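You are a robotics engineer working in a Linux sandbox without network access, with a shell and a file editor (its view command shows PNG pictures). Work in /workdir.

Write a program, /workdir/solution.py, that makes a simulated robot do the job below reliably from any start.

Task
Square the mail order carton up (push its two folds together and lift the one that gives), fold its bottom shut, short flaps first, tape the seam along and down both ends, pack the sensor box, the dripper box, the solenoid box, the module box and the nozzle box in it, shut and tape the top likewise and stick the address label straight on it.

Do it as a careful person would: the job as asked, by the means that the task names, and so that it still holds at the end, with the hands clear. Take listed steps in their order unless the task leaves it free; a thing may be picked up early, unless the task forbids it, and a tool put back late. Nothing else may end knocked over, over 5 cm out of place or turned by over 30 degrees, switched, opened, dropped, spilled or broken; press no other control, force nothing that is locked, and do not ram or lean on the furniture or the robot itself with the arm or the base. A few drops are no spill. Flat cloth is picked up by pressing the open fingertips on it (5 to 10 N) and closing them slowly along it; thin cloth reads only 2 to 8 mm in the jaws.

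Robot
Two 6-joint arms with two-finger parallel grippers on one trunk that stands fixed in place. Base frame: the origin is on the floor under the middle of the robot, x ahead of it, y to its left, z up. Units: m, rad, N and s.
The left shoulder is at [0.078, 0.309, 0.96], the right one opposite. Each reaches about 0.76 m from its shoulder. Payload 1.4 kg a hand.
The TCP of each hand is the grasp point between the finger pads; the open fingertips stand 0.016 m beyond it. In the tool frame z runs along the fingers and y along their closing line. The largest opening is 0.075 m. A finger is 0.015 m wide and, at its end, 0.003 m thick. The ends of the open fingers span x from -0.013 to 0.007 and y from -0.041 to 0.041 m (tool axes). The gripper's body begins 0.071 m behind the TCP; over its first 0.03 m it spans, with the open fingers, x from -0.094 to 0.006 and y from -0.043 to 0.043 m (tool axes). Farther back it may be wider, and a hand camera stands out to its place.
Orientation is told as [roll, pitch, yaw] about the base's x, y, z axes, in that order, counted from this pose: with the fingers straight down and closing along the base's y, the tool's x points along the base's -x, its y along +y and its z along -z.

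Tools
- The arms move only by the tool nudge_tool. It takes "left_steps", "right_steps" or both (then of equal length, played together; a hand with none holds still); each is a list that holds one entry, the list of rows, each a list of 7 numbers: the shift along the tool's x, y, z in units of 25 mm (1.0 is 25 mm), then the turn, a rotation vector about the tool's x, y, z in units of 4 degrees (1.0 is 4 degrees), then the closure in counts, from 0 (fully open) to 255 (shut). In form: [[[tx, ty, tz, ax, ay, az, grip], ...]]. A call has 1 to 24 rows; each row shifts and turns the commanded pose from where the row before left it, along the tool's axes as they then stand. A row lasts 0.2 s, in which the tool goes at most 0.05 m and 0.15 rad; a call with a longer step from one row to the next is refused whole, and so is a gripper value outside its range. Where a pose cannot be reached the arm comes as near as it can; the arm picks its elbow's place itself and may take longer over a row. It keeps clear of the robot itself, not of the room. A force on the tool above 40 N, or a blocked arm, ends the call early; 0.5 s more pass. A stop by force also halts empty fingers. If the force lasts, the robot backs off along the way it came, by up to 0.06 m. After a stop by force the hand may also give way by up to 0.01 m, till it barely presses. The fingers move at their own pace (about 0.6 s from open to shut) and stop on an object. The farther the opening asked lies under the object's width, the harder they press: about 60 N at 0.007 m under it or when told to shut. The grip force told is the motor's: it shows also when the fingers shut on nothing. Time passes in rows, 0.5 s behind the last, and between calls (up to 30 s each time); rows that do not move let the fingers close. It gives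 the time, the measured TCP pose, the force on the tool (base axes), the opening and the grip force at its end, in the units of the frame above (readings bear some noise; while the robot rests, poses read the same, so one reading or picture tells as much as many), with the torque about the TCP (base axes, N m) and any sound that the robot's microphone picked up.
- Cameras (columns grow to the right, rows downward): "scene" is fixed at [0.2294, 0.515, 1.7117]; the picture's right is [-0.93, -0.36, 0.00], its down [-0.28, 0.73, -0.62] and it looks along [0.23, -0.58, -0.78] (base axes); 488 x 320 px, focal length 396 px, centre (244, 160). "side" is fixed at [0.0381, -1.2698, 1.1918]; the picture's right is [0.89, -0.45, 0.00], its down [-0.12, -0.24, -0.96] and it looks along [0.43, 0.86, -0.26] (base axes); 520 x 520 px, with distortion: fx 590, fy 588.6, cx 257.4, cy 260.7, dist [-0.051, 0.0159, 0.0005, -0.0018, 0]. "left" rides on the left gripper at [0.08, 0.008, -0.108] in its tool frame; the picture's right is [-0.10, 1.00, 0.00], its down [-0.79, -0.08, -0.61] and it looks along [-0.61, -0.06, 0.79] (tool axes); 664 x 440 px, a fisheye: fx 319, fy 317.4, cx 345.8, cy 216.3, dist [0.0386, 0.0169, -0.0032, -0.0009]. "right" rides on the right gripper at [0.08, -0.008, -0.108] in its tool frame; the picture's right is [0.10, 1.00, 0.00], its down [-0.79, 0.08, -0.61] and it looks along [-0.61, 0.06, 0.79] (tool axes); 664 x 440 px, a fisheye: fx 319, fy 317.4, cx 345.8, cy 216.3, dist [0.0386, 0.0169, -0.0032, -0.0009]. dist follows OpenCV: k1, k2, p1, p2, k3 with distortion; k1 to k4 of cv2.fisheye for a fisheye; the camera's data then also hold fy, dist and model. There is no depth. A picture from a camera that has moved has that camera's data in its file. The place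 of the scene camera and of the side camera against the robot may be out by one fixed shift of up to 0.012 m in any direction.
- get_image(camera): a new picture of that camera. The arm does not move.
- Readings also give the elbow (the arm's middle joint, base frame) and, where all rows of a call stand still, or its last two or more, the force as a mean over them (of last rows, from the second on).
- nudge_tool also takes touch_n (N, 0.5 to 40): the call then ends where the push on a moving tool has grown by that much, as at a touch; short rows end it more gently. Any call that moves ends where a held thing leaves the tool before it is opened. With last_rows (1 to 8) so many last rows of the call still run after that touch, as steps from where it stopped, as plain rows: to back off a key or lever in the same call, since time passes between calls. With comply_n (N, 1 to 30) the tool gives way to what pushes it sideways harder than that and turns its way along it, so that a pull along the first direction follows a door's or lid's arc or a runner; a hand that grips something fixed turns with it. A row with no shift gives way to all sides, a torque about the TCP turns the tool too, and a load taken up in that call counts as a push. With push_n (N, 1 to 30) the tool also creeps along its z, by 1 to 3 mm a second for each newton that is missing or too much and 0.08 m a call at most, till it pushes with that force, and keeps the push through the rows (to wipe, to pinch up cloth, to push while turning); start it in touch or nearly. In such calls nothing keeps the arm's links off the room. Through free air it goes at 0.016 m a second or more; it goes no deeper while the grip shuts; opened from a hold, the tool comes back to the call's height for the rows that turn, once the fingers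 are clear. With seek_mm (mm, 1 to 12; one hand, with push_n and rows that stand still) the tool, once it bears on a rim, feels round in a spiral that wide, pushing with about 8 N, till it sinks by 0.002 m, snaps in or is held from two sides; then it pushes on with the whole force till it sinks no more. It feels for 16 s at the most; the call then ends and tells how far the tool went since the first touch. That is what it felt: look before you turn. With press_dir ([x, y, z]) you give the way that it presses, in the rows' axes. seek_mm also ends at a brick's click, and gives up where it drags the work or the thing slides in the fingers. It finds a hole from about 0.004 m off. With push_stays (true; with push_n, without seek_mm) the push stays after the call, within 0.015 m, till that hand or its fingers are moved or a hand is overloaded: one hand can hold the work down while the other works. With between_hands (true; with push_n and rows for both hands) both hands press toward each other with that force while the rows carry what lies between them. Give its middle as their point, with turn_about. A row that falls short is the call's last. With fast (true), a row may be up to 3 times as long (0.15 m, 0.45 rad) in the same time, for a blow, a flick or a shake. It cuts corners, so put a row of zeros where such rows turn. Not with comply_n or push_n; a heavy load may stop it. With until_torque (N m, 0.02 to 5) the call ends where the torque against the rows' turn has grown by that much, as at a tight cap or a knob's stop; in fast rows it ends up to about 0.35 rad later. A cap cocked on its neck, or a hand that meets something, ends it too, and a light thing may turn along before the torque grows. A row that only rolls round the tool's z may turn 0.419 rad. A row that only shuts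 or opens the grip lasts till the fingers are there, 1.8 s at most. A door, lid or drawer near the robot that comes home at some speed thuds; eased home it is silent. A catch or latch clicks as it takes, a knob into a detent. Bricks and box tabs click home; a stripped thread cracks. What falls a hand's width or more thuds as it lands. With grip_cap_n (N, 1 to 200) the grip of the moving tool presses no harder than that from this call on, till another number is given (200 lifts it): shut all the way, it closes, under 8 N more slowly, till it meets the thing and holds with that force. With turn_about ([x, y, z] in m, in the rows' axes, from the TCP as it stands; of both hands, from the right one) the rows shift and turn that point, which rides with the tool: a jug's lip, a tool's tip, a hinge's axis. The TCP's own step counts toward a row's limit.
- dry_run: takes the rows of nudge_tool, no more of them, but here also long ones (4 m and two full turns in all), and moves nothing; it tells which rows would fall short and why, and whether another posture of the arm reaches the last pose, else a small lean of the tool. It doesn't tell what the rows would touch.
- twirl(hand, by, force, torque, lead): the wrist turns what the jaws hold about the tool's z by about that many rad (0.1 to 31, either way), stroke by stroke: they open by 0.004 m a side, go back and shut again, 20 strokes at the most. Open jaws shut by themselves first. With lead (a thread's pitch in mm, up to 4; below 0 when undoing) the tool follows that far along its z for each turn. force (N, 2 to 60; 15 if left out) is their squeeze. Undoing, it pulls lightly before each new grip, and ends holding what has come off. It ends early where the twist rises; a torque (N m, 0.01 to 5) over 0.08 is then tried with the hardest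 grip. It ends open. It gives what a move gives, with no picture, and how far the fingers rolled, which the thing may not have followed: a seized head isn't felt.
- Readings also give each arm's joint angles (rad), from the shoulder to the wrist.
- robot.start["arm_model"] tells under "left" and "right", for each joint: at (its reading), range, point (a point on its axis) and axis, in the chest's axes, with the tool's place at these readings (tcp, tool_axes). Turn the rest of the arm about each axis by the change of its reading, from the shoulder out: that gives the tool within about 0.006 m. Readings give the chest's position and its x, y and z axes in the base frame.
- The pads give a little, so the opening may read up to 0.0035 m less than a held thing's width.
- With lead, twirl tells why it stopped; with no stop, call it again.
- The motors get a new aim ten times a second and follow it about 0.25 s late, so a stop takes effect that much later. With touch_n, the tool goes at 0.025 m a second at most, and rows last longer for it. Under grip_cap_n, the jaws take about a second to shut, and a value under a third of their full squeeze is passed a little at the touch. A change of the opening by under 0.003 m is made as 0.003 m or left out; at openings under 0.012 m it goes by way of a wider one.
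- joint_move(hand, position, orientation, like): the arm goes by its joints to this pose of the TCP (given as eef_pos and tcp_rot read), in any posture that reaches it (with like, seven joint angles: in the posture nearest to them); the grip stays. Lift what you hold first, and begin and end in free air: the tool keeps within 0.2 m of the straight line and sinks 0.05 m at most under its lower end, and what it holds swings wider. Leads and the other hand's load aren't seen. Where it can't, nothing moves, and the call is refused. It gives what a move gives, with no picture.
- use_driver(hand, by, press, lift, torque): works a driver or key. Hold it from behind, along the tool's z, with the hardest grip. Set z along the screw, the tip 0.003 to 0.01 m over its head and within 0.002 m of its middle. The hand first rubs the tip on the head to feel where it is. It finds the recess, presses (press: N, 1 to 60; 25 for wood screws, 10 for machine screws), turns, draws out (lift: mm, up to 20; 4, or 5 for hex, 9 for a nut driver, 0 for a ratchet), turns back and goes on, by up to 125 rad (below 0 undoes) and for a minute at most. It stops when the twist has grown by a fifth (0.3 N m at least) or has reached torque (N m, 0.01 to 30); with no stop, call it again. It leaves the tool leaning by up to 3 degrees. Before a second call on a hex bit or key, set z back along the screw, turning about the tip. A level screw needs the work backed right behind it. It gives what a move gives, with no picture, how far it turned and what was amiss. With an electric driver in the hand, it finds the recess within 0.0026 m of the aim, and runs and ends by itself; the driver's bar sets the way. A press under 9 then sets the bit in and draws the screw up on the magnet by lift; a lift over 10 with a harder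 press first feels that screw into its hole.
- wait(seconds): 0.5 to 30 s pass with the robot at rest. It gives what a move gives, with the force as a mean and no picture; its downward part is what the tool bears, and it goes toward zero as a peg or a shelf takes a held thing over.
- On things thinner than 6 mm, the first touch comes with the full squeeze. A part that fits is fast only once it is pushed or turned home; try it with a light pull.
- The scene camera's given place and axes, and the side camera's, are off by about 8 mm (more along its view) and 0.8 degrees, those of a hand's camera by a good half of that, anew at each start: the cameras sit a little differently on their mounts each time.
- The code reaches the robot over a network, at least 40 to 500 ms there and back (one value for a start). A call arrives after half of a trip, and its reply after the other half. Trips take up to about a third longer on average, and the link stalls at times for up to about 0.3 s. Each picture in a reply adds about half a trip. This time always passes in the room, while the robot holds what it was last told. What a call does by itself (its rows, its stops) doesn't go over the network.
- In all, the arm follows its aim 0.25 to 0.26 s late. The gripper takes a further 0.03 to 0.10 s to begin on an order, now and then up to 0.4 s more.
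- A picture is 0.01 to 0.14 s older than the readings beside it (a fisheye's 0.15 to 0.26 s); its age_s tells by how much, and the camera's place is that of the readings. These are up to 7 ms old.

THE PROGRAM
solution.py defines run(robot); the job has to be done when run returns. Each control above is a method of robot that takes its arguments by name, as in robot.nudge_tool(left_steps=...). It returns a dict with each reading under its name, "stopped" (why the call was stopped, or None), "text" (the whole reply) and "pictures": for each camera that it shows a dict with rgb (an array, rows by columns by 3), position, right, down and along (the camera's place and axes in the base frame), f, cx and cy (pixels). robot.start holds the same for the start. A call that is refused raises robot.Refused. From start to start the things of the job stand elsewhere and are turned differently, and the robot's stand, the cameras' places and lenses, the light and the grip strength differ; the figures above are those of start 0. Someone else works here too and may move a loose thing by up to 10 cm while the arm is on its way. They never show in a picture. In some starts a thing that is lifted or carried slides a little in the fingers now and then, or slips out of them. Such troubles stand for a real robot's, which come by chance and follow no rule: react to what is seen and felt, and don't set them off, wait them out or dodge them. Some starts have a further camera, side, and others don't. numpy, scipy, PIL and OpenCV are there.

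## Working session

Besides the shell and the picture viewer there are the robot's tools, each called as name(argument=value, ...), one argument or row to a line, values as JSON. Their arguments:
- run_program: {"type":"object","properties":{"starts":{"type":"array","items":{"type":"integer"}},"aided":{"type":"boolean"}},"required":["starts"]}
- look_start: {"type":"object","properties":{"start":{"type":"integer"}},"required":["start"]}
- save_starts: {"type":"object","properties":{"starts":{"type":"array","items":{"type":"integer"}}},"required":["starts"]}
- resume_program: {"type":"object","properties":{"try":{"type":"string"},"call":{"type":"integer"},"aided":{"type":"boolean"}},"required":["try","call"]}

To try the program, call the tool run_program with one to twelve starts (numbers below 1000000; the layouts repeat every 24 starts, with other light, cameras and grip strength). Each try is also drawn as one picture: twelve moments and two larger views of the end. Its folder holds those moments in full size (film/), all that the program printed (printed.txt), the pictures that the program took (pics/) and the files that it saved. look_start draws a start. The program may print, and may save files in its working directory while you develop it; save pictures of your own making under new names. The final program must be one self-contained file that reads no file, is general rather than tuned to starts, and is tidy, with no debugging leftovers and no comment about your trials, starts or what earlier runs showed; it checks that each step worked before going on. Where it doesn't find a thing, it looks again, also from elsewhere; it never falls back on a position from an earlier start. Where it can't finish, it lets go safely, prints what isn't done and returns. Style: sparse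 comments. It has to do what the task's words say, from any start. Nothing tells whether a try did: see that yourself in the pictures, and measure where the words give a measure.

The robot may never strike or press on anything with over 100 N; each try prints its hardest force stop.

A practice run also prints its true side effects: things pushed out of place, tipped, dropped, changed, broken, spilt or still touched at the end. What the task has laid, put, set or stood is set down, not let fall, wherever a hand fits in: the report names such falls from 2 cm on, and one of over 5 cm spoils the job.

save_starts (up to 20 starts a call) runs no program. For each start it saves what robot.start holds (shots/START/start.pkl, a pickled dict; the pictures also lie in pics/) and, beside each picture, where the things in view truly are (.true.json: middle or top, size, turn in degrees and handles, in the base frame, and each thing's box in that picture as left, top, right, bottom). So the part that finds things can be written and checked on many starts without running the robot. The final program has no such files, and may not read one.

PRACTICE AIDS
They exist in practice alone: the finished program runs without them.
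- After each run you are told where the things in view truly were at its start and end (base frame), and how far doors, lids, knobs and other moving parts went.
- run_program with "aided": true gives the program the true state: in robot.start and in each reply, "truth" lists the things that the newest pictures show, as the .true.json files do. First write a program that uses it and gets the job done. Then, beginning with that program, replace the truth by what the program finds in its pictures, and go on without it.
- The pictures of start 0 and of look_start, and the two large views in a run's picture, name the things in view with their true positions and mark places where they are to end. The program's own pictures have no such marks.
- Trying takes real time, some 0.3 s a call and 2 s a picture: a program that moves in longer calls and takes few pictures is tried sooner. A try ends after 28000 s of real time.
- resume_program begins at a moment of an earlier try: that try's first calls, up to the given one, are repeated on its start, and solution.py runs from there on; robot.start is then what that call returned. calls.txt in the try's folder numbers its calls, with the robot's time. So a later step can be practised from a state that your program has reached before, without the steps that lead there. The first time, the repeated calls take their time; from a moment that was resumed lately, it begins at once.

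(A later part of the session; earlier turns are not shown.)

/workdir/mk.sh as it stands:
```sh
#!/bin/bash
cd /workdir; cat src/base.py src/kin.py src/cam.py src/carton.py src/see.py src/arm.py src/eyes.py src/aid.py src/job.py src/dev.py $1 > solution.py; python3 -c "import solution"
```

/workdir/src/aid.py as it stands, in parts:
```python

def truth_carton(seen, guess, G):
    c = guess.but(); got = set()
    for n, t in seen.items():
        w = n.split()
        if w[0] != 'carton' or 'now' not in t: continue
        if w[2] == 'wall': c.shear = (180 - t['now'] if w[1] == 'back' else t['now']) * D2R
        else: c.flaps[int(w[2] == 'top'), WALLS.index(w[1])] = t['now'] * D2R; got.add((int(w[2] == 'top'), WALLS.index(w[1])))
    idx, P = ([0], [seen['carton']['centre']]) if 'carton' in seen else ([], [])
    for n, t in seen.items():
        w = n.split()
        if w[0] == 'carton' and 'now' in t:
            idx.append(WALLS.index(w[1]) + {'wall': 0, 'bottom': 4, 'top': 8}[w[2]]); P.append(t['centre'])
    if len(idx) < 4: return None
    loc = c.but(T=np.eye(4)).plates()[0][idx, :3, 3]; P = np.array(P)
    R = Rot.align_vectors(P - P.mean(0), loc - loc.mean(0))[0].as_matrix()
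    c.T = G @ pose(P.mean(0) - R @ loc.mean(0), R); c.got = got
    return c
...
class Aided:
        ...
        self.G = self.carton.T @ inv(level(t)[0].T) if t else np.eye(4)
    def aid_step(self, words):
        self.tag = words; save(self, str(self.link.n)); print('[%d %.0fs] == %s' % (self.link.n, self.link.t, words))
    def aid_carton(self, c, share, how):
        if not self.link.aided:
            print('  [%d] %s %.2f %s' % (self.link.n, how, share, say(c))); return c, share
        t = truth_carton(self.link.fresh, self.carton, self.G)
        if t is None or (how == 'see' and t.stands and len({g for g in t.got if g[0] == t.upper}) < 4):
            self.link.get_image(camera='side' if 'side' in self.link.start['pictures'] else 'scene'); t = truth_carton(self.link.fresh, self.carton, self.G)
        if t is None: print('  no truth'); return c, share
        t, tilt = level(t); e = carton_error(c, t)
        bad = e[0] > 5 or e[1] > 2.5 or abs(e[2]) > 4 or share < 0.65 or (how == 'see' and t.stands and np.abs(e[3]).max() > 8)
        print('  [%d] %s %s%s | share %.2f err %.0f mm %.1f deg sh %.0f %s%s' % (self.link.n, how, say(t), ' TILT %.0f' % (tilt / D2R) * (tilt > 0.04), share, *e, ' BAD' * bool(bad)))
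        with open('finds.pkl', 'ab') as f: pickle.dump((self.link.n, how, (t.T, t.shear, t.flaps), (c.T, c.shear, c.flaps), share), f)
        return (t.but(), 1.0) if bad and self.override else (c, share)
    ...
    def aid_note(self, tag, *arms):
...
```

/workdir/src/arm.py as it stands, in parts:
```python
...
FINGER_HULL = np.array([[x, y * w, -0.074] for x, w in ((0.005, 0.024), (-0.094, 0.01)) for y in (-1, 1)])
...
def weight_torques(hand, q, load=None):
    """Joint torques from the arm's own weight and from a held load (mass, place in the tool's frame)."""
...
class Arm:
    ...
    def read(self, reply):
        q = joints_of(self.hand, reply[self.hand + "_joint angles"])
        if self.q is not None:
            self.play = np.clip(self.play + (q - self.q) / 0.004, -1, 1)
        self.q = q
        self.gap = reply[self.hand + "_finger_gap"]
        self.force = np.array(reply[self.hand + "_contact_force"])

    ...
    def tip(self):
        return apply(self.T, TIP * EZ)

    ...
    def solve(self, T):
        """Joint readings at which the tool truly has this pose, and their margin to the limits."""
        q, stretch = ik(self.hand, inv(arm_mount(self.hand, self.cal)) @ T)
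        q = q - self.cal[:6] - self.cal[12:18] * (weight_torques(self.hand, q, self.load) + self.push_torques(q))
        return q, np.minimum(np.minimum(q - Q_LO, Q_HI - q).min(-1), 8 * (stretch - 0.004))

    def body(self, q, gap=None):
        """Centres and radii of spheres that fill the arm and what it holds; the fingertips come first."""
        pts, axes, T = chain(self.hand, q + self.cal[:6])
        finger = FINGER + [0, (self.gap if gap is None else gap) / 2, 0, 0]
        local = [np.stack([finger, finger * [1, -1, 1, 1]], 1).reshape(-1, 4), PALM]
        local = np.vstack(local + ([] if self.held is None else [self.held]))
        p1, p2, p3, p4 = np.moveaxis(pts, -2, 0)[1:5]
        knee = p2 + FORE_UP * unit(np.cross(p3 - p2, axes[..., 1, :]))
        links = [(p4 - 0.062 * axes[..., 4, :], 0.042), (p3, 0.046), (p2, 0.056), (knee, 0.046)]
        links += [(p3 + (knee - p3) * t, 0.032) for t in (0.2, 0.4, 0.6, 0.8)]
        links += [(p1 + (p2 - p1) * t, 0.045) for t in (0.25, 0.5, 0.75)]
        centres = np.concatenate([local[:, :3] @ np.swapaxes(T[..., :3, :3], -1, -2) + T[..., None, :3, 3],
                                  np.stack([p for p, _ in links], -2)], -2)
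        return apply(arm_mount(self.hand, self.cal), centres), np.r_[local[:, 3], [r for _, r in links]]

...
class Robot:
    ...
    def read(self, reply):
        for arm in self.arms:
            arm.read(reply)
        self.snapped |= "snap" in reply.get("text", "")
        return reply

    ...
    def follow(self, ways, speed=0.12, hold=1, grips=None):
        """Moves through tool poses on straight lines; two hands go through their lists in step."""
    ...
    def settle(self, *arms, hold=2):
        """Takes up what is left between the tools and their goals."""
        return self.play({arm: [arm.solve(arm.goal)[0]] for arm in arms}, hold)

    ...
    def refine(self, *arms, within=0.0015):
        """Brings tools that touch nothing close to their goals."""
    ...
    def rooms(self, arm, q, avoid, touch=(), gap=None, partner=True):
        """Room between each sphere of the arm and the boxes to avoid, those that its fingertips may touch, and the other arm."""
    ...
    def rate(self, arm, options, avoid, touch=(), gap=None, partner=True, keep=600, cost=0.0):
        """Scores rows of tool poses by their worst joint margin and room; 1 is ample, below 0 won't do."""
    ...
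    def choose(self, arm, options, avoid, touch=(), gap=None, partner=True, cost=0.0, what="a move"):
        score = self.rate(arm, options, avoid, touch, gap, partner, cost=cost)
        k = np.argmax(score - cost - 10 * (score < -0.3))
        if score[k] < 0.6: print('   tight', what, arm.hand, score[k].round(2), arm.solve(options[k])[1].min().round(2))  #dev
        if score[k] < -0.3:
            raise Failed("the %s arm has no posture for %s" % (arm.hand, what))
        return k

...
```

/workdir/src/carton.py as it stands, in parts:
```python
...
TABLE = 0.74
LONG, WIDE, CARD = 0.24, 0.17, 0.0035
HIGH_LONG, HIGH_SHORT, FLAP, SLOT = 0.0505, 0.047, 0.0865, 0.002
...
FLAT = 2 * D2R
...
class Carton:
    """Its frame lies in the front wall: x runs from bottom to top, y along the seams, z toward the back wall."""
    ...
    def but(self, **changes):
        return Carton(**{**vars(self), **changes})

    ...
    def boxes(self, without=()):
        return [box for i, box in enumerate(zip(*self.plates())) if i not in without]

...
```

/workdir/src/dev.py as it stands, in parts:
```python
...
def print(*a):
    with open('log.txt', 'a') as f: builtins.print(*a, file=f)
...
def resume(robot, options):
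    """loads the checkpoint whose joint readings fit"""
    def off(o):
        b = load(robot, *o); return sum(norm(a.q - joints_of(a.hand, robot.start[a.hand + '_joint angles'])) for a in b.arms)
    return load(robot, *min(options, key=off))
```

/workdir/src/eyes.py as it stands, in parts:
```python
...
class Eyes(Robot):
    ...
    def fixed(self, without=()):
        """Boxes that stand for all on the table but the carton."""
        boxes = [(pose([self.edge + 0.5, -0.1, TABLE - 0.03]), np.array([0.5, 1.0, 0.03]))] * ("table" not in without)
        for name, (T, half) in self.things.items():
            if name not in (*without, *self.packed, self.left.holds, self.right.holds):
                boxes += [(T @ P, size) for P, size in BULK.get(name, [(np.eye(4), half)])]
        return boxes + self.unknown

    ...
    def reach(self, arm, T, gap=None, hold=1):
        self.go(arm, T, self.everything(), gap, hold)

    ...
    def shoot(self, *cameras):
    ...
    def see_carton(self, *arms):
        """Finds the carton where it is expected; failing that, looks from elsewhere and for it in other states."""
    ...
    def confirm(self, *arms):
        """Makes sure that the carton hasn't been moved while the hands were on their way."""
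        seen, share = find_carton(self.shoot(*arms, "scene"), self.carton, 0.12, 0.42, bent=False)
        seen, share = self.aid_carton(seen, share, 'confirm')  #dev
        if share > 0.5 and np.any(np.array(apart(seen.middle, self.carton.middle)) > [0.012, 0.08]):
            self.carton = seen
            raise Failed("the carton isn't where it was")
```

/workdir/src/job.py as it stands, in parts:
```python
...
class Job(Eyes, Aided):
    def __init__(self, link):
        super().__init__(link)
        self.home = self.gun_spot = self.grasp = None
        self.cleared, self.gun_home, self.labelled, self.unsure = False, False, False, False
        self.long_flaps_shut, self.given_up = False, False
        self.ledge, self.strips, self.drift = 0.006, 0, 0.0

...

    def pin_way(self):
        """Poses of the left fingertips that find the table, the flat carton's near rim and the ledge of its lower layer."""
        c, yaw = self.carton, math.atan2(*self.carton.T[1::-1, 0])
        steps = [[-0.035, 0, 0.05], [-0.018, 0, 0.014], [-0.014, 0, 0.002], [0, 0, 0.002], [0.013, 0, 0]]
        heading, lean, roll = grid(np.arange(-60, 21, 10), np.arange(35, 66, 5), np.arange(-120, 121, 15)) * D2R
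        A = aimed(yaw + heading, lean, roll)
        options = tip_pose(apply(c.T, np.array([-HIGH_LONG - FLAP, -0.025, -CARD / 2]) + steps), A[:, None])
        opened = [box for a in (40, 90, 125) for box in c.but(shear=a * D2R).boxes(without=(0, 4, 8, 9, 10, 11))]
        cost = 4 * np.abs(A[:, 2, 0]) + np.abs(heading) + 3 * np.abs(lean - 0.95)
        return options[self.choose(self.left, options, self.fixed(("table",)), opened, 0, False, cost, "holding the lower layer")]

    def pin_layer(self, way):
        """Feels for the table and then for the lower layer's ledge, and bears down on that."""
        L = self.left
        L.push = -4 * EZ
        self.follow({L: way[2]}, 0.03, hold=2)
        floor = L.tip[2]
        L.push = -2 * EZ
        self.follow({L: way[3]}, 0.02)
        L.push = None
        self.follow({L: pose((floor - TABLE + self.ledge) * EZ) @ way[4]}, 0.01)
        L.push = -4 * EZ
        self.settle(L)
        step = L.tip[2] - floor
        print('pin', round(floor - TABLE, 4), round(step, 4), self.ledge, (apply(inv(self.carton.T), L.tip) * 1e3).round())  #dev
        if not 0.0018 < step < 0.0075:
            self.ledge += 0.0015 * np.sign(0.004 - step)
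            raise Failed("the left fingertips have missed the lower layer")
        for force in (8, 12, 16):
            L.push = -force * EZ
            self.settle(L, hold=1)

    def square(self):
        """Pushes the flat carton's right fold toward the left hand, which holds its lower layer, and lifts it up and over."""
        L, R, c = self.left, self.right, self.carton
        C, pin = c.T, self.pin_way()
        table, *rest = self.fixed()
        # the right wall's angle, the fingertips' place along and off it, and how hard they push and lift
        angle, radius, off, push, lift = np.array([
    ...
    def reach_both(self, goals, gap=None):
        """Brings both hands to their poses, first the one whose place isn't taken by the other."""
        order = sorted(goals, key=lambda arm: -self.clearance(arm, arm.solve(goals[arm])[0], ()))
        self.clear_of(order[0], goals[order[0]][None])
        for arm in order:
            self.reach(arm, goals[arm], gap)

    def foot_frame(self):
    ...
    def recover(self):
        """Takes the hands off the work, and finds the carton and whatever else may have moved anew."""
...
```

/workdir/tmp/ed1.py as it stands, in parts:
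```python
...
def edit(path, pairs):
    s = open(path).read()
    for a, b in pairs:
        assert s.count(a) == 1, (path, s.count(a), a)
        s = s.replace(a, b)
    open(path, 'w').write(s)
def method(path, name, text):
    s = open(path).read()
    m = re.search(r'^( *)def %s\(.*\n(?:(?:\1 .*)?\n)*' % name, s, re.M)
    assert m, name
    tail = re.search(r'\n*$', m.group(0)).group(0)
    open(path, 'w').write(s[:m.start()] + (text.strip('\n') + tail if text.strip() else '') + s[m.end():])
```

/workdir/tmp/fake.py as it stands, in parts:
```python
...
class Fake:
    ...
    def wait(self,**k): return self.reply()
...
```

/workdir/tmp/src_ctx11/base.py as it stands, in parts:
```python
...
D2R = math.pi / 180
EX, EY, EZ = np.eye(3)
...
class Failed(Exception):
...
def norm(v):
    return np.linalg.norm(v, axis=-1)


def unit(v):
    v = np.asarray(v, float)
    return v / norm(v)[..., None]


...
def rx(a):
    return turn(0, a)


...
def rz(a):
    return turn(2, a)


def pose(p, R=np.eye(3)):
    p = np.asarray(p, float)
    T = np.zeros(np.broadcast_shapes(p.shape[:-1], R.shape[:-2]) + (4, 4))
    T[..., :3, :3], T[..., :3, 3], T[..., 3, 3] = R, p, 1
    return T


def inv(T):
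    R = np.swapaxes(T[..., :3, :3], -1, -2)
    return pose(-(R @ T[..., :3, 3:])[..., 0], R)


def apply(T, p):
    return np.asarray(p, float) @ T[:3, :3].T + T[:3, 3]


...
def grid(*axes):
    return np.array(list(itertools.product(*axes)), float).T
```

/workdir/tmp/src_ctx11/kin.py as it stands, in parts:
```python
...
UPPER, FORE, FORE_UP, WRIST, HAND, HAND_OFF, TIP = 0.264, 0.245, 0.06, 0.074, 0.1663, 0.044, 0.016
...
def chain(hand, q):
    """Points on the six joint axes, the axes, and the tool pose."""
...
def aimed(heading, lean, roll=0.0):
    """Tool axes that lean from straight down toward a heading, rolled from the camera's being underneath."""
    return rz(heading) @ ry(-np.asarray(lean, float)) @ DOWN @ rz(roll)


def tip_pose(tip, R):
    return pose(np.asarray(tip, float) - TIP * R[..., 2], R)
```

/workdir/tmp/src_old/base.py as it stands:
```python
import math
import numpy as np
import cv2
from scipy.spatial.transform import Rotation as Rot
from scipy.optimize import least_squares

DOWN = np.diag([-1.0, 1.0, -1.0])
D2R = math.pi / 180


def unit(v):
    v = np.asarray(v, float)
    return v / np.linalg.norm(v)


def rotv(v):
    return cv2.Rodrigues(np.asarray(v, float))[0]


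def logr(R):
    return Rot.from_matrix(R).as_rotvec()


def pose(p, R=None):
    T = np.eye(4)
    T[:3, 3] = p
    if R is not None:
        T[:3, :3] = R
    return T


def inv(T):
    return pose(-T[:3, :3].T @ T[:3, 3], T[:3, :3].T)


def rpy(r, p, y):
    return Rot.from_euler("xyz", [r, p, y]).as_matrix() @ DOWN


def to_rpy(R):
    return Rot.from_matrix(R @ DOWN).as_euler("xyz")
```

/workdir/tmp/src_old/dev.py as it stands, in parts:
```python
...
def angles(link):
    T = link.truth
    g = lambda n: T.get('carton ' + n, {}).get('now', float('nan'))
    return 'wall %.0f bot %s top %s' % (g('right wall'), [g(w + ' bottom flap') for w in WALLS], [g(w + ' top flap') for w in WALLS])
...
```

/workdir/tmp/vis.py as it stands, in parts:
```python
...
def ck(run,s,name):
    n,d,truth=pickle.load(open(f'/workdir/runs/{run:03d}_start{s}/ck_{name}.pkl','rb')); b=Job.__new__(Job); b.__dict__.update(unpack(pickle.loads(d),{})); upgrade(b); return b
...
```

View /workdir/tmp/o.png

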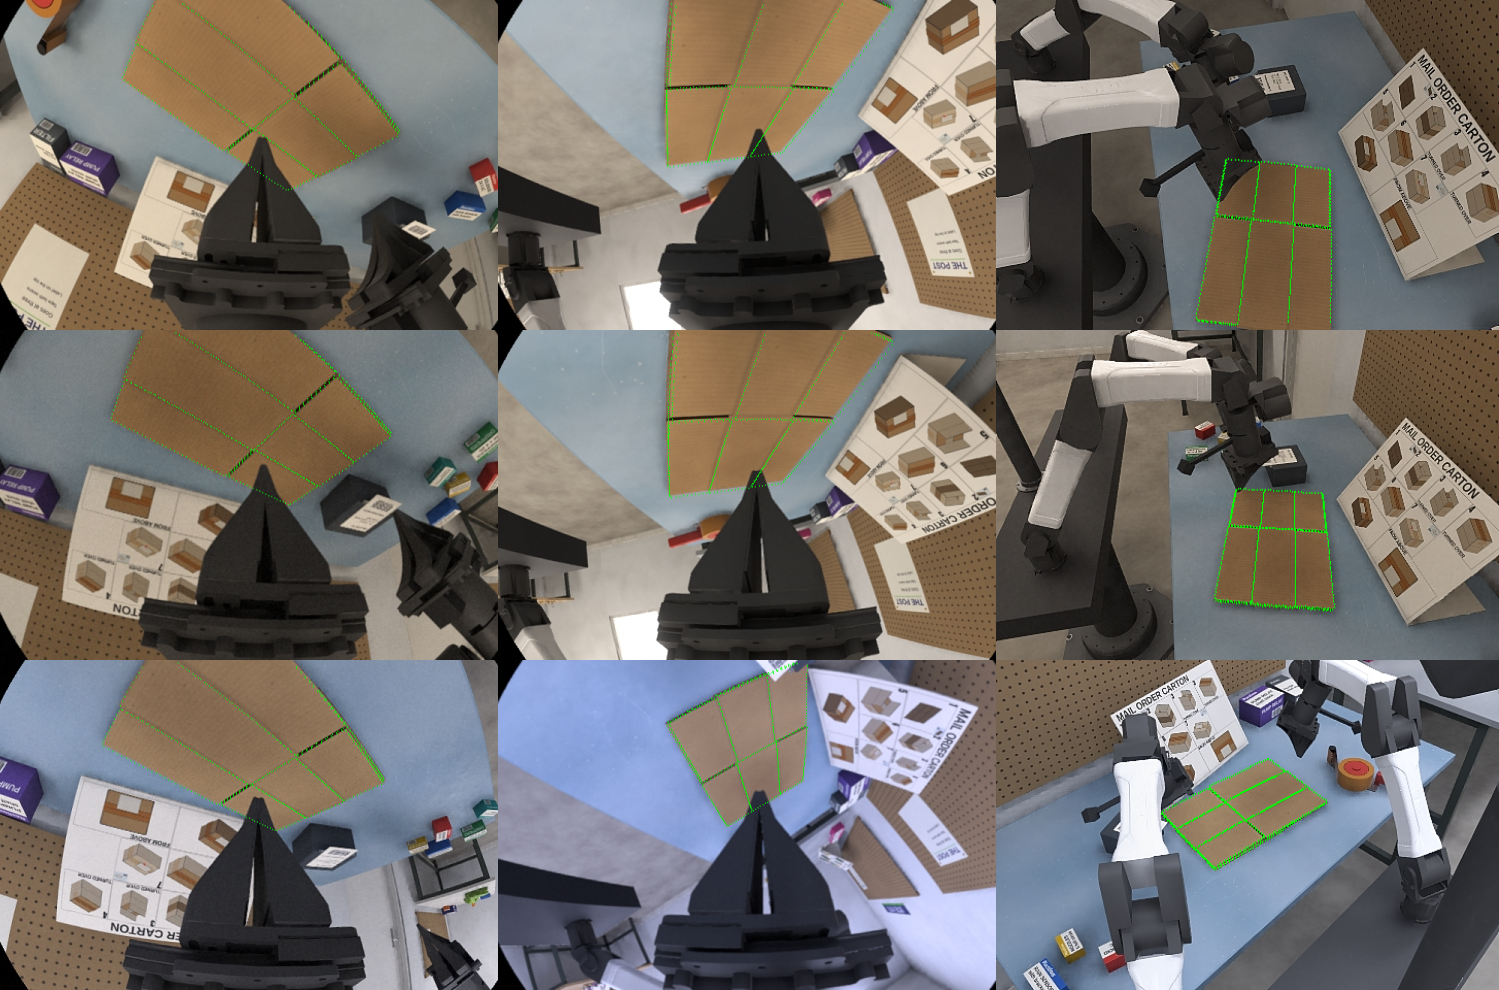

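```bash
cd /workdir && cat src/base.py | sed -n 1,92p | grep -n "def \|^[A-Z_]* =" | cut -c1-150; grep -A4 "def aimed\|def tip_pose" src/*.py; cat > tmp/q7.py <<'E'
import sys; sys.path.insert(0,'/workdir/tmp')
from vis import *
from builtins import print
b=ck(66,18,'317'); R=b.right; L=b.left; print(b.carton.T[:3,3])
table,*rest=b.fixed()
heading, lean, roll = grid(np.arange(10, 101, 5), np.arange(30, 81, 5), np.arange(-135, 136, 15)) * D2R
A0=aimed(heading,lean,roll)
for x,y,yaw in ((0.5,-0.22,-9),(0.53,-0.2,-9),(0.55,-0.2,-9),(0.57,-0.2,-9),(0.55,-0.26,-9),(0.55,-0.2,-18),(0.55,-0.2,0),(0.53,-0.26,-9),(0.5,-0.26,-9),(0.47,-0.26,-9)):
    C=pose([x,y,TABLE+CARD/2],rz(yaw*D2R)); A=C[:3,:3]@A0; out=[]
    tips=apply(C,[[-0.022,-0.31,0],[-0.022,-0.28,0],[-0.022,-0.26,0.0]])
    for gap in (0,0.075):
        side=np.sign(-A[:,2,1])
        T=tip_pose(tips,A[:,None])@pose(np.outer(-side*gap/2,EY))[:,None]
        hull=(FINGER_HULL if gap==0 else np.array([[0.005,0,-0.074],[-0.094,0,-0.074],[0.005,0.024,-0.074]]))
        H=np.einsum('nij,nkj->nki',A0,hull[None]*np.c_[0*side+1,side if gap else 0*side+1,0*side+1][:,None])
        ramp=np.arctan2(H[...,2],-H[...,1]).max(-1)/D2R
        sc=b.rate(R,T,[],[table],gap,False,keep=5000)
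        for lim in (0.5,):
            ok=sc>lim; k=np.argmin(ramp+1000*~ok); out.append('gap %.3f ramp %.0f h %.0f l %.0f r %.0f'%(gap,ramp[k],heading[k]/D2R,lean[k]/D2R,roll[k]/D2R))
    b.carton=Carton(C)
    try: w=b.pin_way(); m=L.solve(w)[1].min()
    except Failed: m=-9
    print(x,y,yaw,out,'pin margin %.2f'%m)
E
python3 tmp/q7.py
```

```text
12:DOWN = np.diag([-1.0, 1.0, -1.0])
19:def norm(v):
23:def unit(v):
28:def rotv(v):
32:def logr(R):
36:def turn(axis, angle):
47:def rx(a):
51:def ry(a):
55:def rz(a):
59:def pose(p, R=np.eye(3)):
66:def inv(T):
71:def apply(T, p):
75:def small(x):
79:def between(A, B, t):
83:def apart(A, B):
87:def wrap(a, period=2 * math.pi):
91:def grid(*axes):
src/kin.py:def aimed(heading, lean, roll=0.0):
src/kin.py-    """Tool axes that lean from straight down toward a heading, rolled from the camera's being underneath."""
src/kin.py-    return rz(heading) @ ry(-np.asarray(lean, float)) @ DOWN @ rz(roll)
src/kin.py-
src/kin.py-
src/kin.py:def tip_pose(tip, R):
src/kin.py-    return pose(np.asarray(tip, float) - TIP * R[..., 2], R)
[ 0.606 -0.265  0.742]
0.5 -0.22 -9 ['gap 0.000 ramp 45 h 55 l 70 r 60', 'gap 0.075 ramp 21 h 45 l 75 r 75'] pin margin 0.28
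0.53 -0.2 -9 ['gap 0.000 ramp 46 h 55 l 70 r 75', 'gap 0.075 ramp 21 h 45 l 75 r 75'] pin margin 0.13
0.55 -0.2 -9 ['gap 0.000 ramp 46 h 55 l 70 r 75', 'gap 0.075 ramp 19 h 55 l 75 r 90'] pin margin 0.22
0.57 -0.2 -9 ['gap 0.000 ramp 46 h 55 l 70 r 75', 'gap 0.075 ramp 19 h 55 l 75 r 90'] pin margin 0.24
0.55 -0.26 -9 ['gap 0.000 ramp 52 h 45 l 70 r 75', 'gap 0.075 ramp 21 h 45 l 75 r 75'] pin margin 0.12
0.55 -0.2 -18 ['gap 0.000 ramp 40 h 70 l 70 r 75', 'gap 0.075 ramp 21 h 45 l 75 r 75'] pin margin 0.35
0.55 -0.2 0 ['gap 0.000 ramp 56 h 40 l 70 r 75', 'gap 0.075 ramp 21 h 45 l 75 r 75'] pin margin 0.30
0.53 -0.26 -9 ['gap 0.000 ramp 52 h 45 l 70 r 75', 'gap 0.075 ramp 21 h 45 l 75 r 75'] pin margin 0.09
0.5 -0.26 -9 ['gap 0.000 ramp 48 h 50 l 70 r 60', 'gap 0.075 ramp 21 h 45 l 75 r 75'] pin margin 0.10
0.47 -0.26 -9 ['gap 0.000 ramp 48 h 50 l 70 r 60', 'gap 0.075 ramp 21 h 45 l 75 r 75'] pin margin 0.43
```

```bash
cd /workdir && cat > tmp/q8.py <<'E'
import sys; sys.path.insert(0,'/workdir/tmp')
from vis import *
from builtins import print
b=ck(66,18,'317'); R=b.right; table,*rest=b.fixed(); print(table, TIP)
T=tip_pose([0.5,-0.5,TABLE+0.002],aimed(46*D2R,70*D2R,75*D2R)); q,m=R.solve(T); print(q,m)
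c,r=R.body(q,0); print(((c[:,2]-r-TABLE)*1e3).round()); print(b.rooms(R,q,[],[table],0,False).min()); print(R.cal[24:30], R.cal[12:18]*weight_torques('right',q))
print(T)
E
python3 tmp/q8.py
```

```text
(array([[ 1.   ,  0.   ,  0.   ,  0.805],
       [ 0.   ,  1.   ,  0.   , -0.1  ],
       [ 0.   ,  0.   ,  1.   ,  0.71 ],
       [ 0.   ,  0.   ,  0.   ,  1.   ]]), array([0.5 , 1.  , 0.03])) 0.016
[-0.76   1.382 -0.65  -0.696 -1.211 -0.229] 0.20414795617590145
[ 11.   7.  14.   9.  20.   9.  26.  12.  34.  14.  36.  22.  46.  35.  53.  46.   4.  51.  13.  60.  21.  68.  33.  43.  53.  48.  38.  15.  44. 113. 217. 281. 160. 194. 227. 261. 188. 202. 215.]
0.010497863406369861
[-0.008 -0.003 -0.    -0.002 -0.013 -0.   ] [-0.     0.017  0.005 -0.     0.005 -0.   ]
[[-0.756  0.043  0.653  0.49 ]
 [ 0.607  0.417  0.676 -0.511]
 [-0.243  0.908 -0.342  0.747]
 [ 0.     0.     0.     1.   ]]
```

```bash
cd /workdir && cat tmp/ed1.py tmp/fake.py | head -90; cat src/kin.py | sed -n 1,50p
```

```text
import re
def edit(path, pairs):
    s = open(path).read()
    for a, b in pairs:
        assert s.count(a) == 1, (path, s.count(a), a)
        s = s.replace(a, b)
    open(path, 'w').write(s)
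def method(path, name, text):
    s = open(path).read()
    m = re.search(r'^( *)def %s\(.*\n(?:(?:\1 .*)?\n)*' % name, s, re.M)
    assert m, name
    tail = re.search(r'\n*$', m.group(0)).group(0)
    open(path, 'w').write(s[:m.start()] + (text.strip('\n') + tail if text.strip() else '') + s[m.end():])
# offline stand-in: ideal arms, things are where the program believes
import sys,json,glob,os; sys.path.insert(0,'/workdir/tmp')
from vis import *
import solution
class Fake:
    class Refused(Exception): pass
    def __init__(self,s=0):
        self.start=pickle.load(open(f'/workdir/shots/{s}/start.pkl','rb')); self.start.pop('truth',None)
        self.q={h:joints_of(h,self.start[h+'_joint angles']) for h in SIDE}; self.gap={h:0.075 for h in SIDE}; self.t=0; self.stop=0
    def reply(self):
        r={'stopped':None,'text':'','time_s':self.t}
        for h,q in self.q.items():
            s=-SIDE[h]; r[h+'_joint angles']=[s*q[0],q[1],0,q[2]+math.pi/2,q[3]+math.pi/2,s*q[4]+math.pi/2,s*q[5]]
            r[h+'_finger_gap']=self.gap[h]; r[h+'_contact_force']=[0,0,0]
        return r
    def joint_move(self,**k): return self.reply()
    def wait(self,**k): return self.reply()
    def nudge_tool(self,**k):
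        for h in SIDE:
            if h+'_steps' in k:
                T=fk(h,self.q[h])
                for r in k[h+'_steps'][0]: T=T@pose(np.array(r[:3])*0.025,rotv(np.array(r[3:6])*4*D2R)); self.gap[h]=max(0.075*(1-r[6]/255),self.stop if r[6]==255 and (k.get('grip_cap_n') or self.gap[h]==self.stop) else 0)
                self.q[h]=ik(h,T)[0]; n=len(k[h+'_steps'][0])
        self.t+=0.2*n+0.9
        return self.reply()
class Ideal(Job):
    def setup(b,s):
        os.chdir('/workdir'); T=truth(s); sh=list(start_shots(s).values()); os.makedirs(f'/workdir/tmp/fk{s}',exist_ok=True); os.chdir(f'/workdir/tmp/fk{s}'); open('log.txt','w')
        b.carton=Carton(true_carton(T)); b.calibrated=True; b.unknown=[]
        for a in b.arms: a.leads=0*a.leads; b.sync(a)
        for n,v in BOXES.items():
            t=T.get(n+' box'); b.things[n]=(pose(t['centre'],rz(t['yaw']*D2R)),np.array(v[1])/2) if t else find_box(sh,n,*AREAS[n])[:2]
        t=T['address label']; b.things['feeder']=pose(t['centre'],rz((t['yaw']+90)*D2R)),np.zeros(3)
        b.things['gun']=find_gun(sh,*(AREAS['gun'] if s!=13 else ((0.58,-0.53),0.08)))[:2]; P,h,share=find_board(sh,*AREAS['board'])
        b.things['board']=(P if share>0.4 else pose([0.8,-0.3,TABLE])),h
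        b.edge=find_edge(sh,grid((0,),np.linspace(-0.75,0.3,40),(TABLE,)).T,EX,np.arange(0.15,0.5,0.01)); r=-find_edge(sh,grid(np.linspace(0.4,0.75,20),(0,),(TABLE,)).T,-EY,np.arange(-0.8,-0.25,0.01)); b.rims=r-1.4,r
        solution.print('edge',b.edge,r,'gun',b.things['gun'][0][:2,3],'board',P[:2,3],share)
    def shoot(b,*c): return [None]
    def seek(b,name,shots=()): pass
    def glance(b,arm,name): b.link.robot.stop=0.02 if name=='gun' else 2*b.things[name][1][1]; return np.eye(4)
    def pinch(b,arm,f): b.link.robot.stop=0; super().pinch(arm,f)
    def take_label(b): b.link.robot.stop=0; super().take_label()
    def confirm(b,*a): pass
    def see_carton(b,*arms): b.look(b.carton.middle[:3,3]+0.04*EZ*b.carton.stands,0.38,arms)
    def aid_step(b,words): solution.print('[%d %.0fs] == %s'%(b.link.n,b.link.t,words))
    def roll(b,S,along,up,tilt,push=(0,0),speed=0.04):
        b.follow({b.right:b.rolling(S,along,up,tilt)},speed); end=LONG/2+CARD
        return along+0.02*(0.003<up<0.01 and along<-end),up-0.02*(along>end+0.005)
    def tape_shows(b): return True
    def is_gone(b,*a): return False
    def pin_layer(b,way): b.follow({b.left:way[2:]})
    def aid_note(b,*a): pass
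solution.LEADS[:]=0; solution.STIFF[:]=1e9
if __name__=='__main__':
    for s in map(int,sys.argv[1:]):
        b=Ideal(Link(Fake(s))); b.setup(s); guarded(b); L=open('log.txt').read().split('\n')
        builtins.print(s,L[-2],*[l for l in L if l.startswith(("Couldn","Gave",'  File')) or 'Error' in l][:6],sep='\n   ',flush=True)


# ---------------------------------------------------------------- kinematics
SIDE = {"left": 1.0, "right": -1.0}
UPPER, FORE, FORE_UP, WRIST, HAND, HAND_OFF, TIP = 0.264, 0.245, 0.06, 0.074, 0.1663, 0.044, 0.016
Q_LO = np.array([-2.5, -1.536, -1.30, -3.107, -1.536, -2.059])
Q_HI = np.array([2.5, 2.059, 1.484, -0.035, 1.536, 2.059])


def joints_of(hand, angles):
    a, s = angles, -SIDE[hand]
    return np.array([s * a[0], a[1], a[3] - math.pi / 2, a[4] - math.pi / 2, s * (a[5] - math.pi / 2), s * a[6]])


def chain(hand, q):
    """Points on the six joint axes, the axes, and the tool pose."""
    R0 = rz(q[..., 0])
    R1 = R0 @ ry(q[..., 1])
    R2 = R1 @ ry(q[..., 2])
    R3 = R2 @ ry(q[..., 3])
    R = R3 @ rx(-q[..., 4]) @ rz(-q[..., 5]) @ DOWN
    p0 = np.array([0.06, 0.3 * SIDE[hand], 0.96]) + 0 * R0[..., 0]
    p1 = p0 + 0.02 * R0[..., 0]
    p2 = p1 + UPPER * R1[..., 2]
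    p3 = p2 + FORE * R2[..., 0] + FORE_UP * R2[..., 2]
    p4 = p3 - WRIST * R3[..., 2]
    n = R0[..., 1]
    return (np.stack([p0, p1, p2, p3, p4, p4], -2), np.stack([R0[..., 2], n, n, n, -R3[..., 0], R[..., 2]], -2),
            pose(p4 + HAND * R[..., 2] + HAND_OFF * R[..., 0], R))


def fk(hand, q):
    return chain(hand, q)[2]


def ik(hand, T):
    """Joint angles for a tool pose, and how much farther the arm could stretch."""
    R = T[..., :3, :3]
    w = T[..., :3, 3] - HAND * R[..., 2] - HAND_OFF * R[..., 0] - [0.06, 0.3 * SIDE[hand], 0.96]
    q0 = np.arctan2(w[..., 1], w[..., 0])
    M = rz(-q0) @ R @ DOWN
    tilt = wrap(np.arctan2(M[..., 0, 2], M[..., 2, 2]) + 1) - 1
    q4 = np.arcsin(np.clip(M[..., 1, 2], -1, 1))
    q5 = -np.arctan2(M[..., 1, 0], M[..., 1, 1])
    r = np.hypot(w[..., 0], w[..., 1]) - 0.02 + WRIST * np.sin(tilt)
    z = w[..., 2] + WRIST * np.cos(tilt)
    fore, d = math.hypot(FORE, FORE_UP), np.hypot(r, z)
    bend = np.arccos(np.clip((d * d - UPPER ** 2 - fore ** 2) / (2 * UPPER * fore), -1, 1))
    q1 = np.arctan2(r, z) - np.arctan2(fore * np.sin(bend), UPPER + fore * np.cos(bend))
    q2 = bend - math.atan2(FORE, FORE_UP)
```

```bash
cd /workdir && cp -r src tmp/src_ctx12
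cat > tmp/e13a.py <<'E'
import sys; sys.path.insert(0,'/workdir/tmp')
from ed1 import *
edit('src/arm.py',[("pts, axes, T = chain(self.hand, q + self.cal[:6])\n","pts, axes, T = chain(self.hand, q + self.cal[:6] + self.cal[12:18] * weight_torques(self.hand, q, self.load))\n")])
method('src/job.py','pin_way','''
    def pin_way(self):
        """Poses of the left fingertips from above the table to the ledge that the flat carton's lower layer has at its near rim."""
        c, yaw = self.carton, math.atan2(*self.carton.T[1::-1, 0])
        steps = [[-0.03, 0, 0.05], [-0.014, 0, 0.012], *([x, 0, 0] for x in (-0.01, -0.005, 0, 0.004, 0.007, 0.01))]
        heading, lean, roll = grid(np.arange(-60, 21, 10), np.arange(35, 66, 5), np.arange(-120, 121, 15)) * D2R
        A = aimed(yaw + heading, lean, roll)
        options = tip_pose(apply(c.T, np.array([-HIGH_LONG - FLAP, -0.025, -CARD / 2]) + steps), A[:, None])
        opened = [box for a in (40, 90, 125) for box in c.but(shear=a * D2R).boxes(without=(0, 4, 8, 9, 10, 11))]
        cost = 4 * np.abs(A[:, 2, 0]) + np.abs(heading) + 3 * np.abs(lean - 0.95)
        return options[self.choose(self.left, options, self.fixed(("table",)), opened, 0, False, cost, "holding the lower layer")]
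''')
method('src/job.py','pin_layer','''
    def pin_layer(self, way):
        """Feels for the table, creeps in just above the lower layer and bears down on its ledge."""
        L, trace = self.left, []
        trace = lambda tag: print('     ', tag, (apply(inv(self.carton.T), L.tip) * 1e3 + [137, 25, 1.75]).round(1), L.force)  #dev
        L.push = -6 * EZ
        self.follow({L: way[2]}, 0.03, hold=2)
        floor, L.push = L.tip[2], None
        trace('floor')  #dev
        for T in way[2:-1]:
            self.follow({L: pose((floor - TABLE + self.ledge) * EZ) @ T}, 0.02)
            trace('in')  #dev
            if T is not way[-2]:
                self.refine(L, within=0.0012)
            trace('  refined')  #dev
        L.push = -6 * EZ
        self.follow({L: way[-1]}, 0.02, hold=2)
        trace('down')  #dev
        step = L.tip[2] - floor
        print('pin', round(floor - TABLE, 4), round(step, 4))  #dev
        if not 0.0012 < step < 0.0062:
            raise Failed("the left fingertips have missed the lower layer")
        for force in (11, 16):
            L.push = -force * EZ
            self.settle(L, hold=1)
        trace('held')  #dev
''')
method('src/job.py','square','''
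    def fold_way(self, angles, radii, offs, partner):
        """Poses of the open right hand whose lower finger is under the right wall at these angles."""
        c, (table, *rest) = self.carton, self.fixed()
        tips = apply(c.T, (rx(-angles) @ np.c_[0 * offs, -radii, -offs][..., None])[..., 0] + [-0.022, -LONG / 2, CARD / 2])
        tips[:, 2] = np.maximum(tips[:, 2], TABLE + 0.003)
        heading, lean, roll = grid(np.arange(30, 101, 5), np.arange(40, 81, 5), np.arange(60, 106, 15)) * D2R
        A = aimed(heading, lean, roll)
        options = tip_pose(tips, c.T[:3, :3] @ A[:, None]) @ pose(0.0375 * EY)
        ramp = np.arctan2(-A[:, 2, 2], A[:, 1, 2])
        k = self.choose(self.right, options, rest, [table], 0.075, partner, 3 * np.abs(ramp - self.ramp) + np.abs(roll - 1.4), "lifting the fold")
        print('ramp', (np.array([ramp[k], heading[k], lean[k], roll[k]]) / D2R).round())  #dev
        return options[k]

    def square(self):
        """Pushes the flat carton's right fold toward the left hand, which holds its lower layer, and lifts it up and over."""
        L, R, c = self.left, self.right, self.carton
        C, pin = c.T, self.pin_way()
        # the right wall's angle, the fingertip's place along and off it, and how hard it pushes
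        angle, radius, off, push = np.array([
            (2, 0.195, -0.05, 0), (2, 0.19, 0.006, 0), (2, 0.165, 0.006, 3), (2, 0.145, 0.006, 6), (12, 0.145, 0.006, 6), (25, 0.148, 0.006, 6),
            (40, 0.15, 0.006, 4), (55, 0.145, 0.006, 2), *((a, 0.135, CARD, 0) for a in (75, 95, 115, 127, 138, 115, 95, 80))]).T
        way = self.fold_way(angle * D2R, radius, off, L.solve(pin[-1])[0])
        self.reach_both({L: pin[0], R: way[0]}, {L: 0, R: 0.075})
        self.confirm(L, R)
        self.follow({L: pin[1], R: way[1]}, 0.06)
        self.refine(L, R)
        self.pin_layer(pin)
        held, inward = L.tip, unit((pin[-1] - way[2])[:3, 3] * [1, 1, 0])
        for k in range(1, len(way) - 3):
            R.push, L.push = push[k] * inward - 2 * EZ * (k < 4), -0.5 * push[k] * inward - 16 * EZ
            self.follow({R: way[k], L: L.goal}, 0.04 if k < 8 else 0.08, hold=0)
            self.carton = c.but(shear=min(angle[k], 90) * D2R)
            print('      lift', angle[k], ((R.T - R.goal)[:3, 3] @ C[:3, :3] * 1e3).round(), ((L.tip - held) @ C[:3, :3] * 1e3).round(), R.force, L.force)  #dev
            self.aid_lift(k, way, pin)  #dev
            if norm(L.tip - held) > 0.025 or (k > 6 and R.miss > 0.045):
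                raise Failed("the fold doesn't give")
        self.link.wait(seconds=8)
        self.follow({R: way[-3:]}, 0.08, hold=0)
        L.push = R.push = None
        self.follow({L: [pose(0.004 * EZ) @ L.goal, pin[1], pin[0]], R: pose(-0.05 * C[:3, 1]) @ way[-1]}, 0.08)
        self.see_carton()
''')
edit('src/job.py',[("            self.reach(arm, goals[arm], gap)\n","            self.reach(arm, goals[arm], gap[arm] if isinstance(gap, dict) else gap)\n"),
 ("self.ledge, self.strips, self.drift = 0.006, 0, 0.0","self.ledge, self.strips, self.drift, self.ramp = 0.0055, 0, 0.0, 0.7")])
edit('src/aid.py',[("    def aid_step(self, words):","    def aid_lift(self, *a): pass\n    def aid_step(self, words):")])
E
python3 tmp/e13a.py && cat > exp27.py <<'E'

class Stop(Exception): pass
def run(robot):
    b = resume(robot, [(66, 18, '194'), (66, 22, '197'), (66, 20, '160')]); b.ledge = 0.0055
    def hook(k, way, pin):
        if k in (3, 4):
            b.aid_note('shear'); 
            if trial < 2: b.shoot(b.right); b.link.get_image(camera='side')
        if k == 4:
            b.right.push = None; b.follow({b.right: way[3::-1][:3]}, 0.06); b.follow({b.right: way[0]}); b.left.push = None
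            b.follow({b.left: [pose(0.004 * EZ) @ b.left.goal, pin[1], pin[0]]}, 0.08); b.carton = b.carton.but(shear=FLAT); raise Stop()
    b.aid_lift = hook
    for trial, b.ramp in enumerate((0.7, 0.45, 0.9, 0.7, 0.45, 0.9)):
        print('=== trial', trial)
        try: b.square()
        except Stop: b.see_carton()
        except Failed as e: print('FAILED', e); b.recover()
E
./mk.sh exp27.py && cat > tmp/q9.py <<'E'
import sys; sys.path.insert(0,'/workdir/tmp')
from vis import *
os.chdir('/workdir/tmp'); open('log.txt','w')
from builtins import print
for s,n in ((18,'194'),(18,'317'),(22,'197'),(20,'160')):
  b=ck(66,s,n)
  for b.ramp in (0.45,0.7,0.9):
    angle=np.array([2,2,2,2,12,40,95,138])*D2R
    pin=b.pin_way(); w=b.fold_way(angle,np.array([.195,.19,.165,.145,.145,.15,.135,.135]),np.array([-.05]+[.006]*7),b.left.solve(pin[-1])[0])
    print((apply(w[1],[0,-0.0375,TIP])[2]-TABLE).round(4),(apply(w[1],[0,0.0375,TIP])[2]-TABLE).round(4), b.right.solve(w)[1].min().round(2))
print(open('log.txt').read())
E
python3 tmp/q9.py
```

```text
0.0041 0.0604 0.13
0.0041 0.0539 0.17
0.0041 0.0501 0.51
0.0041 0.0766 0.38
0.0041 0.0698 0.29
0.0041 0.0669 0.3
0.0041 0.0604 0.12
0.0041 0.0573 0.46
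0.0041 0.0507 0.22
0.0041 0.0766 0.36
0.0041 0.0698 0.45
0.0041 0.0501 0.67
   tight lifting the fold right 0.25 0.13
ramp [32. 65. 60. 60.]
ramp [43. 65. 50. 60.]
ramp [53. 50. 45. 60.]
   tight lifting the fold right 0.03 0.38
ramp [28. 30. 75. 90.]
   tight lifting the fold right 0.41 0.29
ramp [ 43.  30.  65. 105.]
   tight lifting the fold right 0.4 0.3
ramp [ 49.  30.  60. 105.]
   tight lifting the fold right 0.58 0.12
ramp [32. 65. 60. 60.]
ramp [41. 55. 55. 60.]
ramp [54. 60. 40. 75.]
   tight lifting the fold right -0.13 0.36
ramp [28. 30. 75. 90.]
   tight lifting the fold right 0.31 0.45
ramp [ 43.  30.  65. 105.]
   tight lifting the fold right 0.28 0.67
ramp [53. 50. 45. 60.]
```

resume_program(
  try="066_start18",
  call=194,
  aided=true,
)

```text
start 18: the program crashed; ended at 303 s after 5 calls; force stops 0; side effects: none; picture: runs/067_start18/film.png
truly, at the start (base frame, m): mail order carton middle [0.47, -0.139, 0.742], turned -77.0 degrees; sensor box middle [0.545, 0.096, 0.76], turned 113.0 degrees; mail order carton inside top [0.427, -0.15, 0.828], turned -77.0 degrees; dripper box middle [0.435, 0.074, 0.757], turned -86.0 degrees; solenoid box middle [0.42, 0.277, 0.76], turned -65.0 degrees; module box middle [0.389, 0.173, 0.756], turned -164.0 degrees; nozzle box middle [0.558, 0.22, 0.755], turned 19.0 degrees; address label middle [0.684, 0.197, 0.815], turned -114.0 degrees; mail order carton left bottom flap middle [0.375, -0.126, 0.749], turned to 0.0 degrees (shut 90.0, open 0.0); mail order carton front bottom flap middle [0.379, -0.161, 0.742], turned to 0.0 degrees (shut 90.0, open 0.0); mail order carton left wall middle [0.462, -0.105, 0.749], turned to 2.0 degrees (shut 90.0, open 0.0); mail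 order carton back bottom flap middle [0.418, -0.326, 0.752], turned to 0.0 degrees (shut 90.0, open 0.0); mail order carton left top flap middle [0.55, -0.085, 0.749], turned to 0.0 degrees (shut 90.0, open 0.0); mail order carton front top flap middle [0.562, -0.118, 0.742], turned to 0.0 degrees (shut 90.0, open 0.0); mail order carton back wall middle [0.509, -0.305, 0.752], turned to 178.0 degrees (shut 90.0, open 0.0); mail order carton back top flap middle [0.6, -0.283, 0.752], turned to 0.0 degrees (shut 90.0, open 0.0)
truly, at the end (base frame, m): mail order carton middle [0.577, -0.182, 0.742], turned -99.0 degrees; sensor box middle [0.545, 0.096, 0.76], turned 113.0 degrees; mail order carton inside top [0.533, -0.175, 0.829], turned -99.0 degrees; dripper box middle [0.524, 0.299, 0.757], turned -28.0 degrees; solenoid box middle [0.42, 0.277, 0.76], turned -65.0 degrees; module box middle [0.47, 0.455, 0.756], turned -131.0 degrees; nozzle box middle [0.573, 0.404, 0.755], turned 11.0 degrees; address label middle [0.684, 0.197, 0.815], turned -114.0 degrees; mail order carton front bottom flap middle [0.485, -0.167, 0.742], turned to -0.0 degrees (shut 90.0, open 0.0); mail order carton left bottom flap middle [0.494, -0.133, 0.748], turned to 0.3 degrees (shut 90.0, open 0.0); mail order carton right wall middle [0.546, -0.384, 0.745], turned to 2.0 degrees (shut 90.0, open 0.0); mail order carton right bottom flap middle [0.457, -0.37, 0.745], turned to -0.1 degrees (shut 90.0, open 0.0); mail order carton back wall middle [0.551, -0.349, 0.752], turned to 178.0 degrees (shut 90.0, open 0.0); mail order carton back bottom flap middle [0.458, -0.335, 0.751], turned to 0.4 degrees (shut 90.0, open 0.0); mail order carton right top flap middle [0.635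, -0.398, 0.745], turned to -0.0 degrees (shut 90.0, open 0.0); red tape gun middle [0.444, -0.652, 0.769], turned 20.0 degrees
truly, parts that move: mail order carton left bottom flap turns from 90 (shut) to 0 (open) degrees: 0 at the start, 0 to 0.3 on the way, 0.3 at the end; mail order carton front bottom flap turns from 90 (shut) to 0 (open) degrees: 0 at the start, 0 to 0 on the way, -0 at the end; mail order carton left wall turns from 90 (shut) to 0 (open) degrees: 2 at the start, 2 to 2 on the way, 2 at the end; mail order carton back bottom flap turns from 90 (shut) to 0 (open) degrees: 0 at the start, 0 to 0.4 on the way, 0.4 at the end; mail order carton left top flap turns from 90 (shut) to 0 (open) degrees: 0 at the start, 0 to 0 on the way, 0 at the end; mail order carton front top flap turns from 90 (shut) to 0 (open) degrees: 0 at the start, 0 to 0 on the way, 0 at the end; mail order carton back wall turns from 90 (shut) to 0 (open) degrees: 178 at the start, 178 to 178 on the way, 178 at the end; mail order carton back top flap turns from 90 (shut) to 0 (open) degrees: 0 at the start, 0 to 0 on the way, 0 at the end
Traceback (most recent call last):
  File "solution.py", line 2625, in run
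    try: b.square()
         ~~~~~~~~^^
  File "solution.py", line 1594, in square
    self.confirm(L, R)
    ~~~~~~~~~~~~^^^^^^
  File "solution.py", line 1345, in confirm
    seen, share = self.aid_carton(seen, share, 'confirm')  #dev
                  ~~~~~~~~~~~~~~~^^^^^^^^^^^^^^^^^^^^^^^^
  File "solution.py", line 1399, in aid_carton
    t, tilt = level(t); e = carton_error(c, t)
              ~~~~~^^^
  File "solution.py", line 1372, in level
    M = pose(c.middle[:3, 3]); d = c.but(T=M @ pose(np.zeros(3), rotv(a)) @ inv(M) @ c.T)
                                   ~~~~~^^^^^^^^^^^^^^^^^^^^^^^^^^^^^^^^^^^^^^^^^^^^^^^^^
  File "solution.py", line 257, in but
    return Carton(**{**vars(self), **changes})
TypeError: Carton.__init__() got an unexpected keyword argument 'got'
```

```bash
cd /workdir && sed -i 's/; c.got = got$/; GOT[:] = got/; s/len({g for g in t.got if/len({g for g in GOT if/; s/^def truth_carton/GOT = []\ndef truth_carton/' src/aid.py && grep -n "\.got\|GOT" src/aid.py tmp/*.py | head; ./mk.sh exp27.py
```

```text
src/aid.py:3:GOT = []
src/aid.py:19:    c.T = G @ pose(P.mean(0) - R @ loc.mean(0), R); GOT[:] = got
src/aid.py:49:        if t is None or (how == 'see' and t.stands and len({g for g in GOT if g[0] == t.upper}) < 4):
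```

resume_program(
  try="066_start18",
  call=194,
  aided=true,
)

```text
start 18: the program ran to its end; ended at 613 s after 254 calls; force stops 0; side effects: none; picture: runs/068_start18/film.png
truly, at the start (base frame, m): mail order carton middle [0.47, -0.139, 0.742], turned -77.0 degrees; sensor box middle [0.545, 0.096, 0.76], turned 113.0 degrees; mail order carton inside top [0.427, -0.15, 0.828], turned -77.0 degrees; dripper box middle [0.435, 0.074, 0.757], turned -86.0 degrees; solenoid box middle [0.42, 0.277, 0.76], turned -65.0 degrees; module box middle [0.389, 0.173, 0.756], turned -164.0 degrees; nozzle box middle [0.558, 0.22, 0.755], turned 19.0 degrees; address label middle [0.684, 0.197, 0.815], turned -114.0 degrees; mail order carton left bottom flap middle [0.375, -0.126, 0.749], turned to 0.0 degrees (shut 90.0, open 0.0); mail order carton front bottom flap middle [0.379, -0.161, 0.742], turned to 0.0 degrees (shut 90.0, open 0.0); mail order carton left wall middle [0.462, -0.105, 0.749], turned to 2.0 degrees (shut 90.0, open 0.0); mail order carton back bottom flap middle [0.418, -0.326, 0.752], turned to 0.0 degrees (shut 90.0, open 0.0); mail order carton left top flap middle [0.55, -0.085, 0.749], turned to 0.0 degrees (shut 90.0, open 0.0); mail order carton front top flap middle [0.562, -0.118, 0.742], turned to 0.0 degrees (shut 90.0, open 0.0); mail order carton back wall middle [0.509, -0.305, 0.752], turned to 178.0 degrees (shut 90.0, open 0.0); mail order carton back top flap middle [0.6, -0.283, 0.752], turned to 0.0 degrees (shut 90.0, open 0.0)
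truly, at the end (base frame, m): mail order carton middle [0.658, -0.127, 0.742], turned -108.0 degrees; sensor box middle [0.545, 0.096, 0.76], turned 113.0 degrees; mail order carton inside top [0.616, -0.113, 0.829], turned -108.0 degrees; dripper box middle [0.524, 0.299, 0.757], turned -28.0 degrees; solenoid box middle [0.42, 0.277, 0.76], turned -65.0 degrees; module box middle [0.47, 0.455, 0.756], turned -131.0 degrees; nozzle box middle [0.573, 0.404, 0.755], turned 11.0 degrees; address label middle [0.684, 0.197, 0.815], turned -114.0 degrees; mail order carton front bottom flap middle [0.569, -0.097, 0.742], turned to -0.0 degrees (shut 90.0, open 0.0); mail order carton left bottom flap middle [0.584, -0.065, 0.749], turned to -0.9 degrees (shut 90.0, open 0.0); mail order carton back bottom flap middle [0.515, -0.258, 0.751], turned to 0.4 degrees (shut 90.0, open 0.0); mail order carton left wall middle [0.669, -0.094, 0.749], turned to 2.0 degrees (shut 90.0, open 0.0); mail order carton right bottom flap middle [0.508, -0.293, 0.745], turned to -0.0 degrees (shut 90.0, open 0.0); mail order carton back wall middle [0.604, -0.288, 0.752], turned to 178.0 degrees (shut 90.0, open 0.0); mail order carton left top flap middle [0.754, -0.122, 0.749], turned to 0.1 degrees (shut 90.0, open 0.0); mail order carton front top flap middle [0.747, -0.157, 0.742], turned to 0.0 degrees (shut 90.0, open 0.0)
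truly, parts that move: mail order carton left bottom flap turns from 90 (shut) to 0 (open) degrees: 0 at the start, -0.9 to 0.4 on the way, -0.9 at the end; mail order carton front bottom flap turns from 90 (shut) to 0 (open) degrees: 0 at the start, 0 to 0 on the way, -0 at the end; mail order carton left wall turns from 90 (shut) to 0 (open) degrees: 2 at the start, 2 to 10.6 on the way, 2 at the end; mail order carton back bottom flap turns from 90 (shut) to 0 (open) degrees: 0 at the start, 0 to 0.4 on the way, 0.4 at the end; mail order carton left top flap turns from 90 (shut) to 0 (open) degrees: 0 at the start, 0 to 0.1 on the way, 0.1 at the end; mail order carton front top flap turns from 90 (shut) to 0 (open) degrees: 0 at the start, 0 to 0 on the way, 0 at the end; mail order carton back wall turns from 90 (shut) to 0 (open) degrees: 178 at the start, 169.4 to 178 on the way, 178 at the end; mail order carton back top flap turns from 90 (shut) to 0 (open) degrees: 0 at the start, 0 to 0.1 on the way, 0.1 at the end
```

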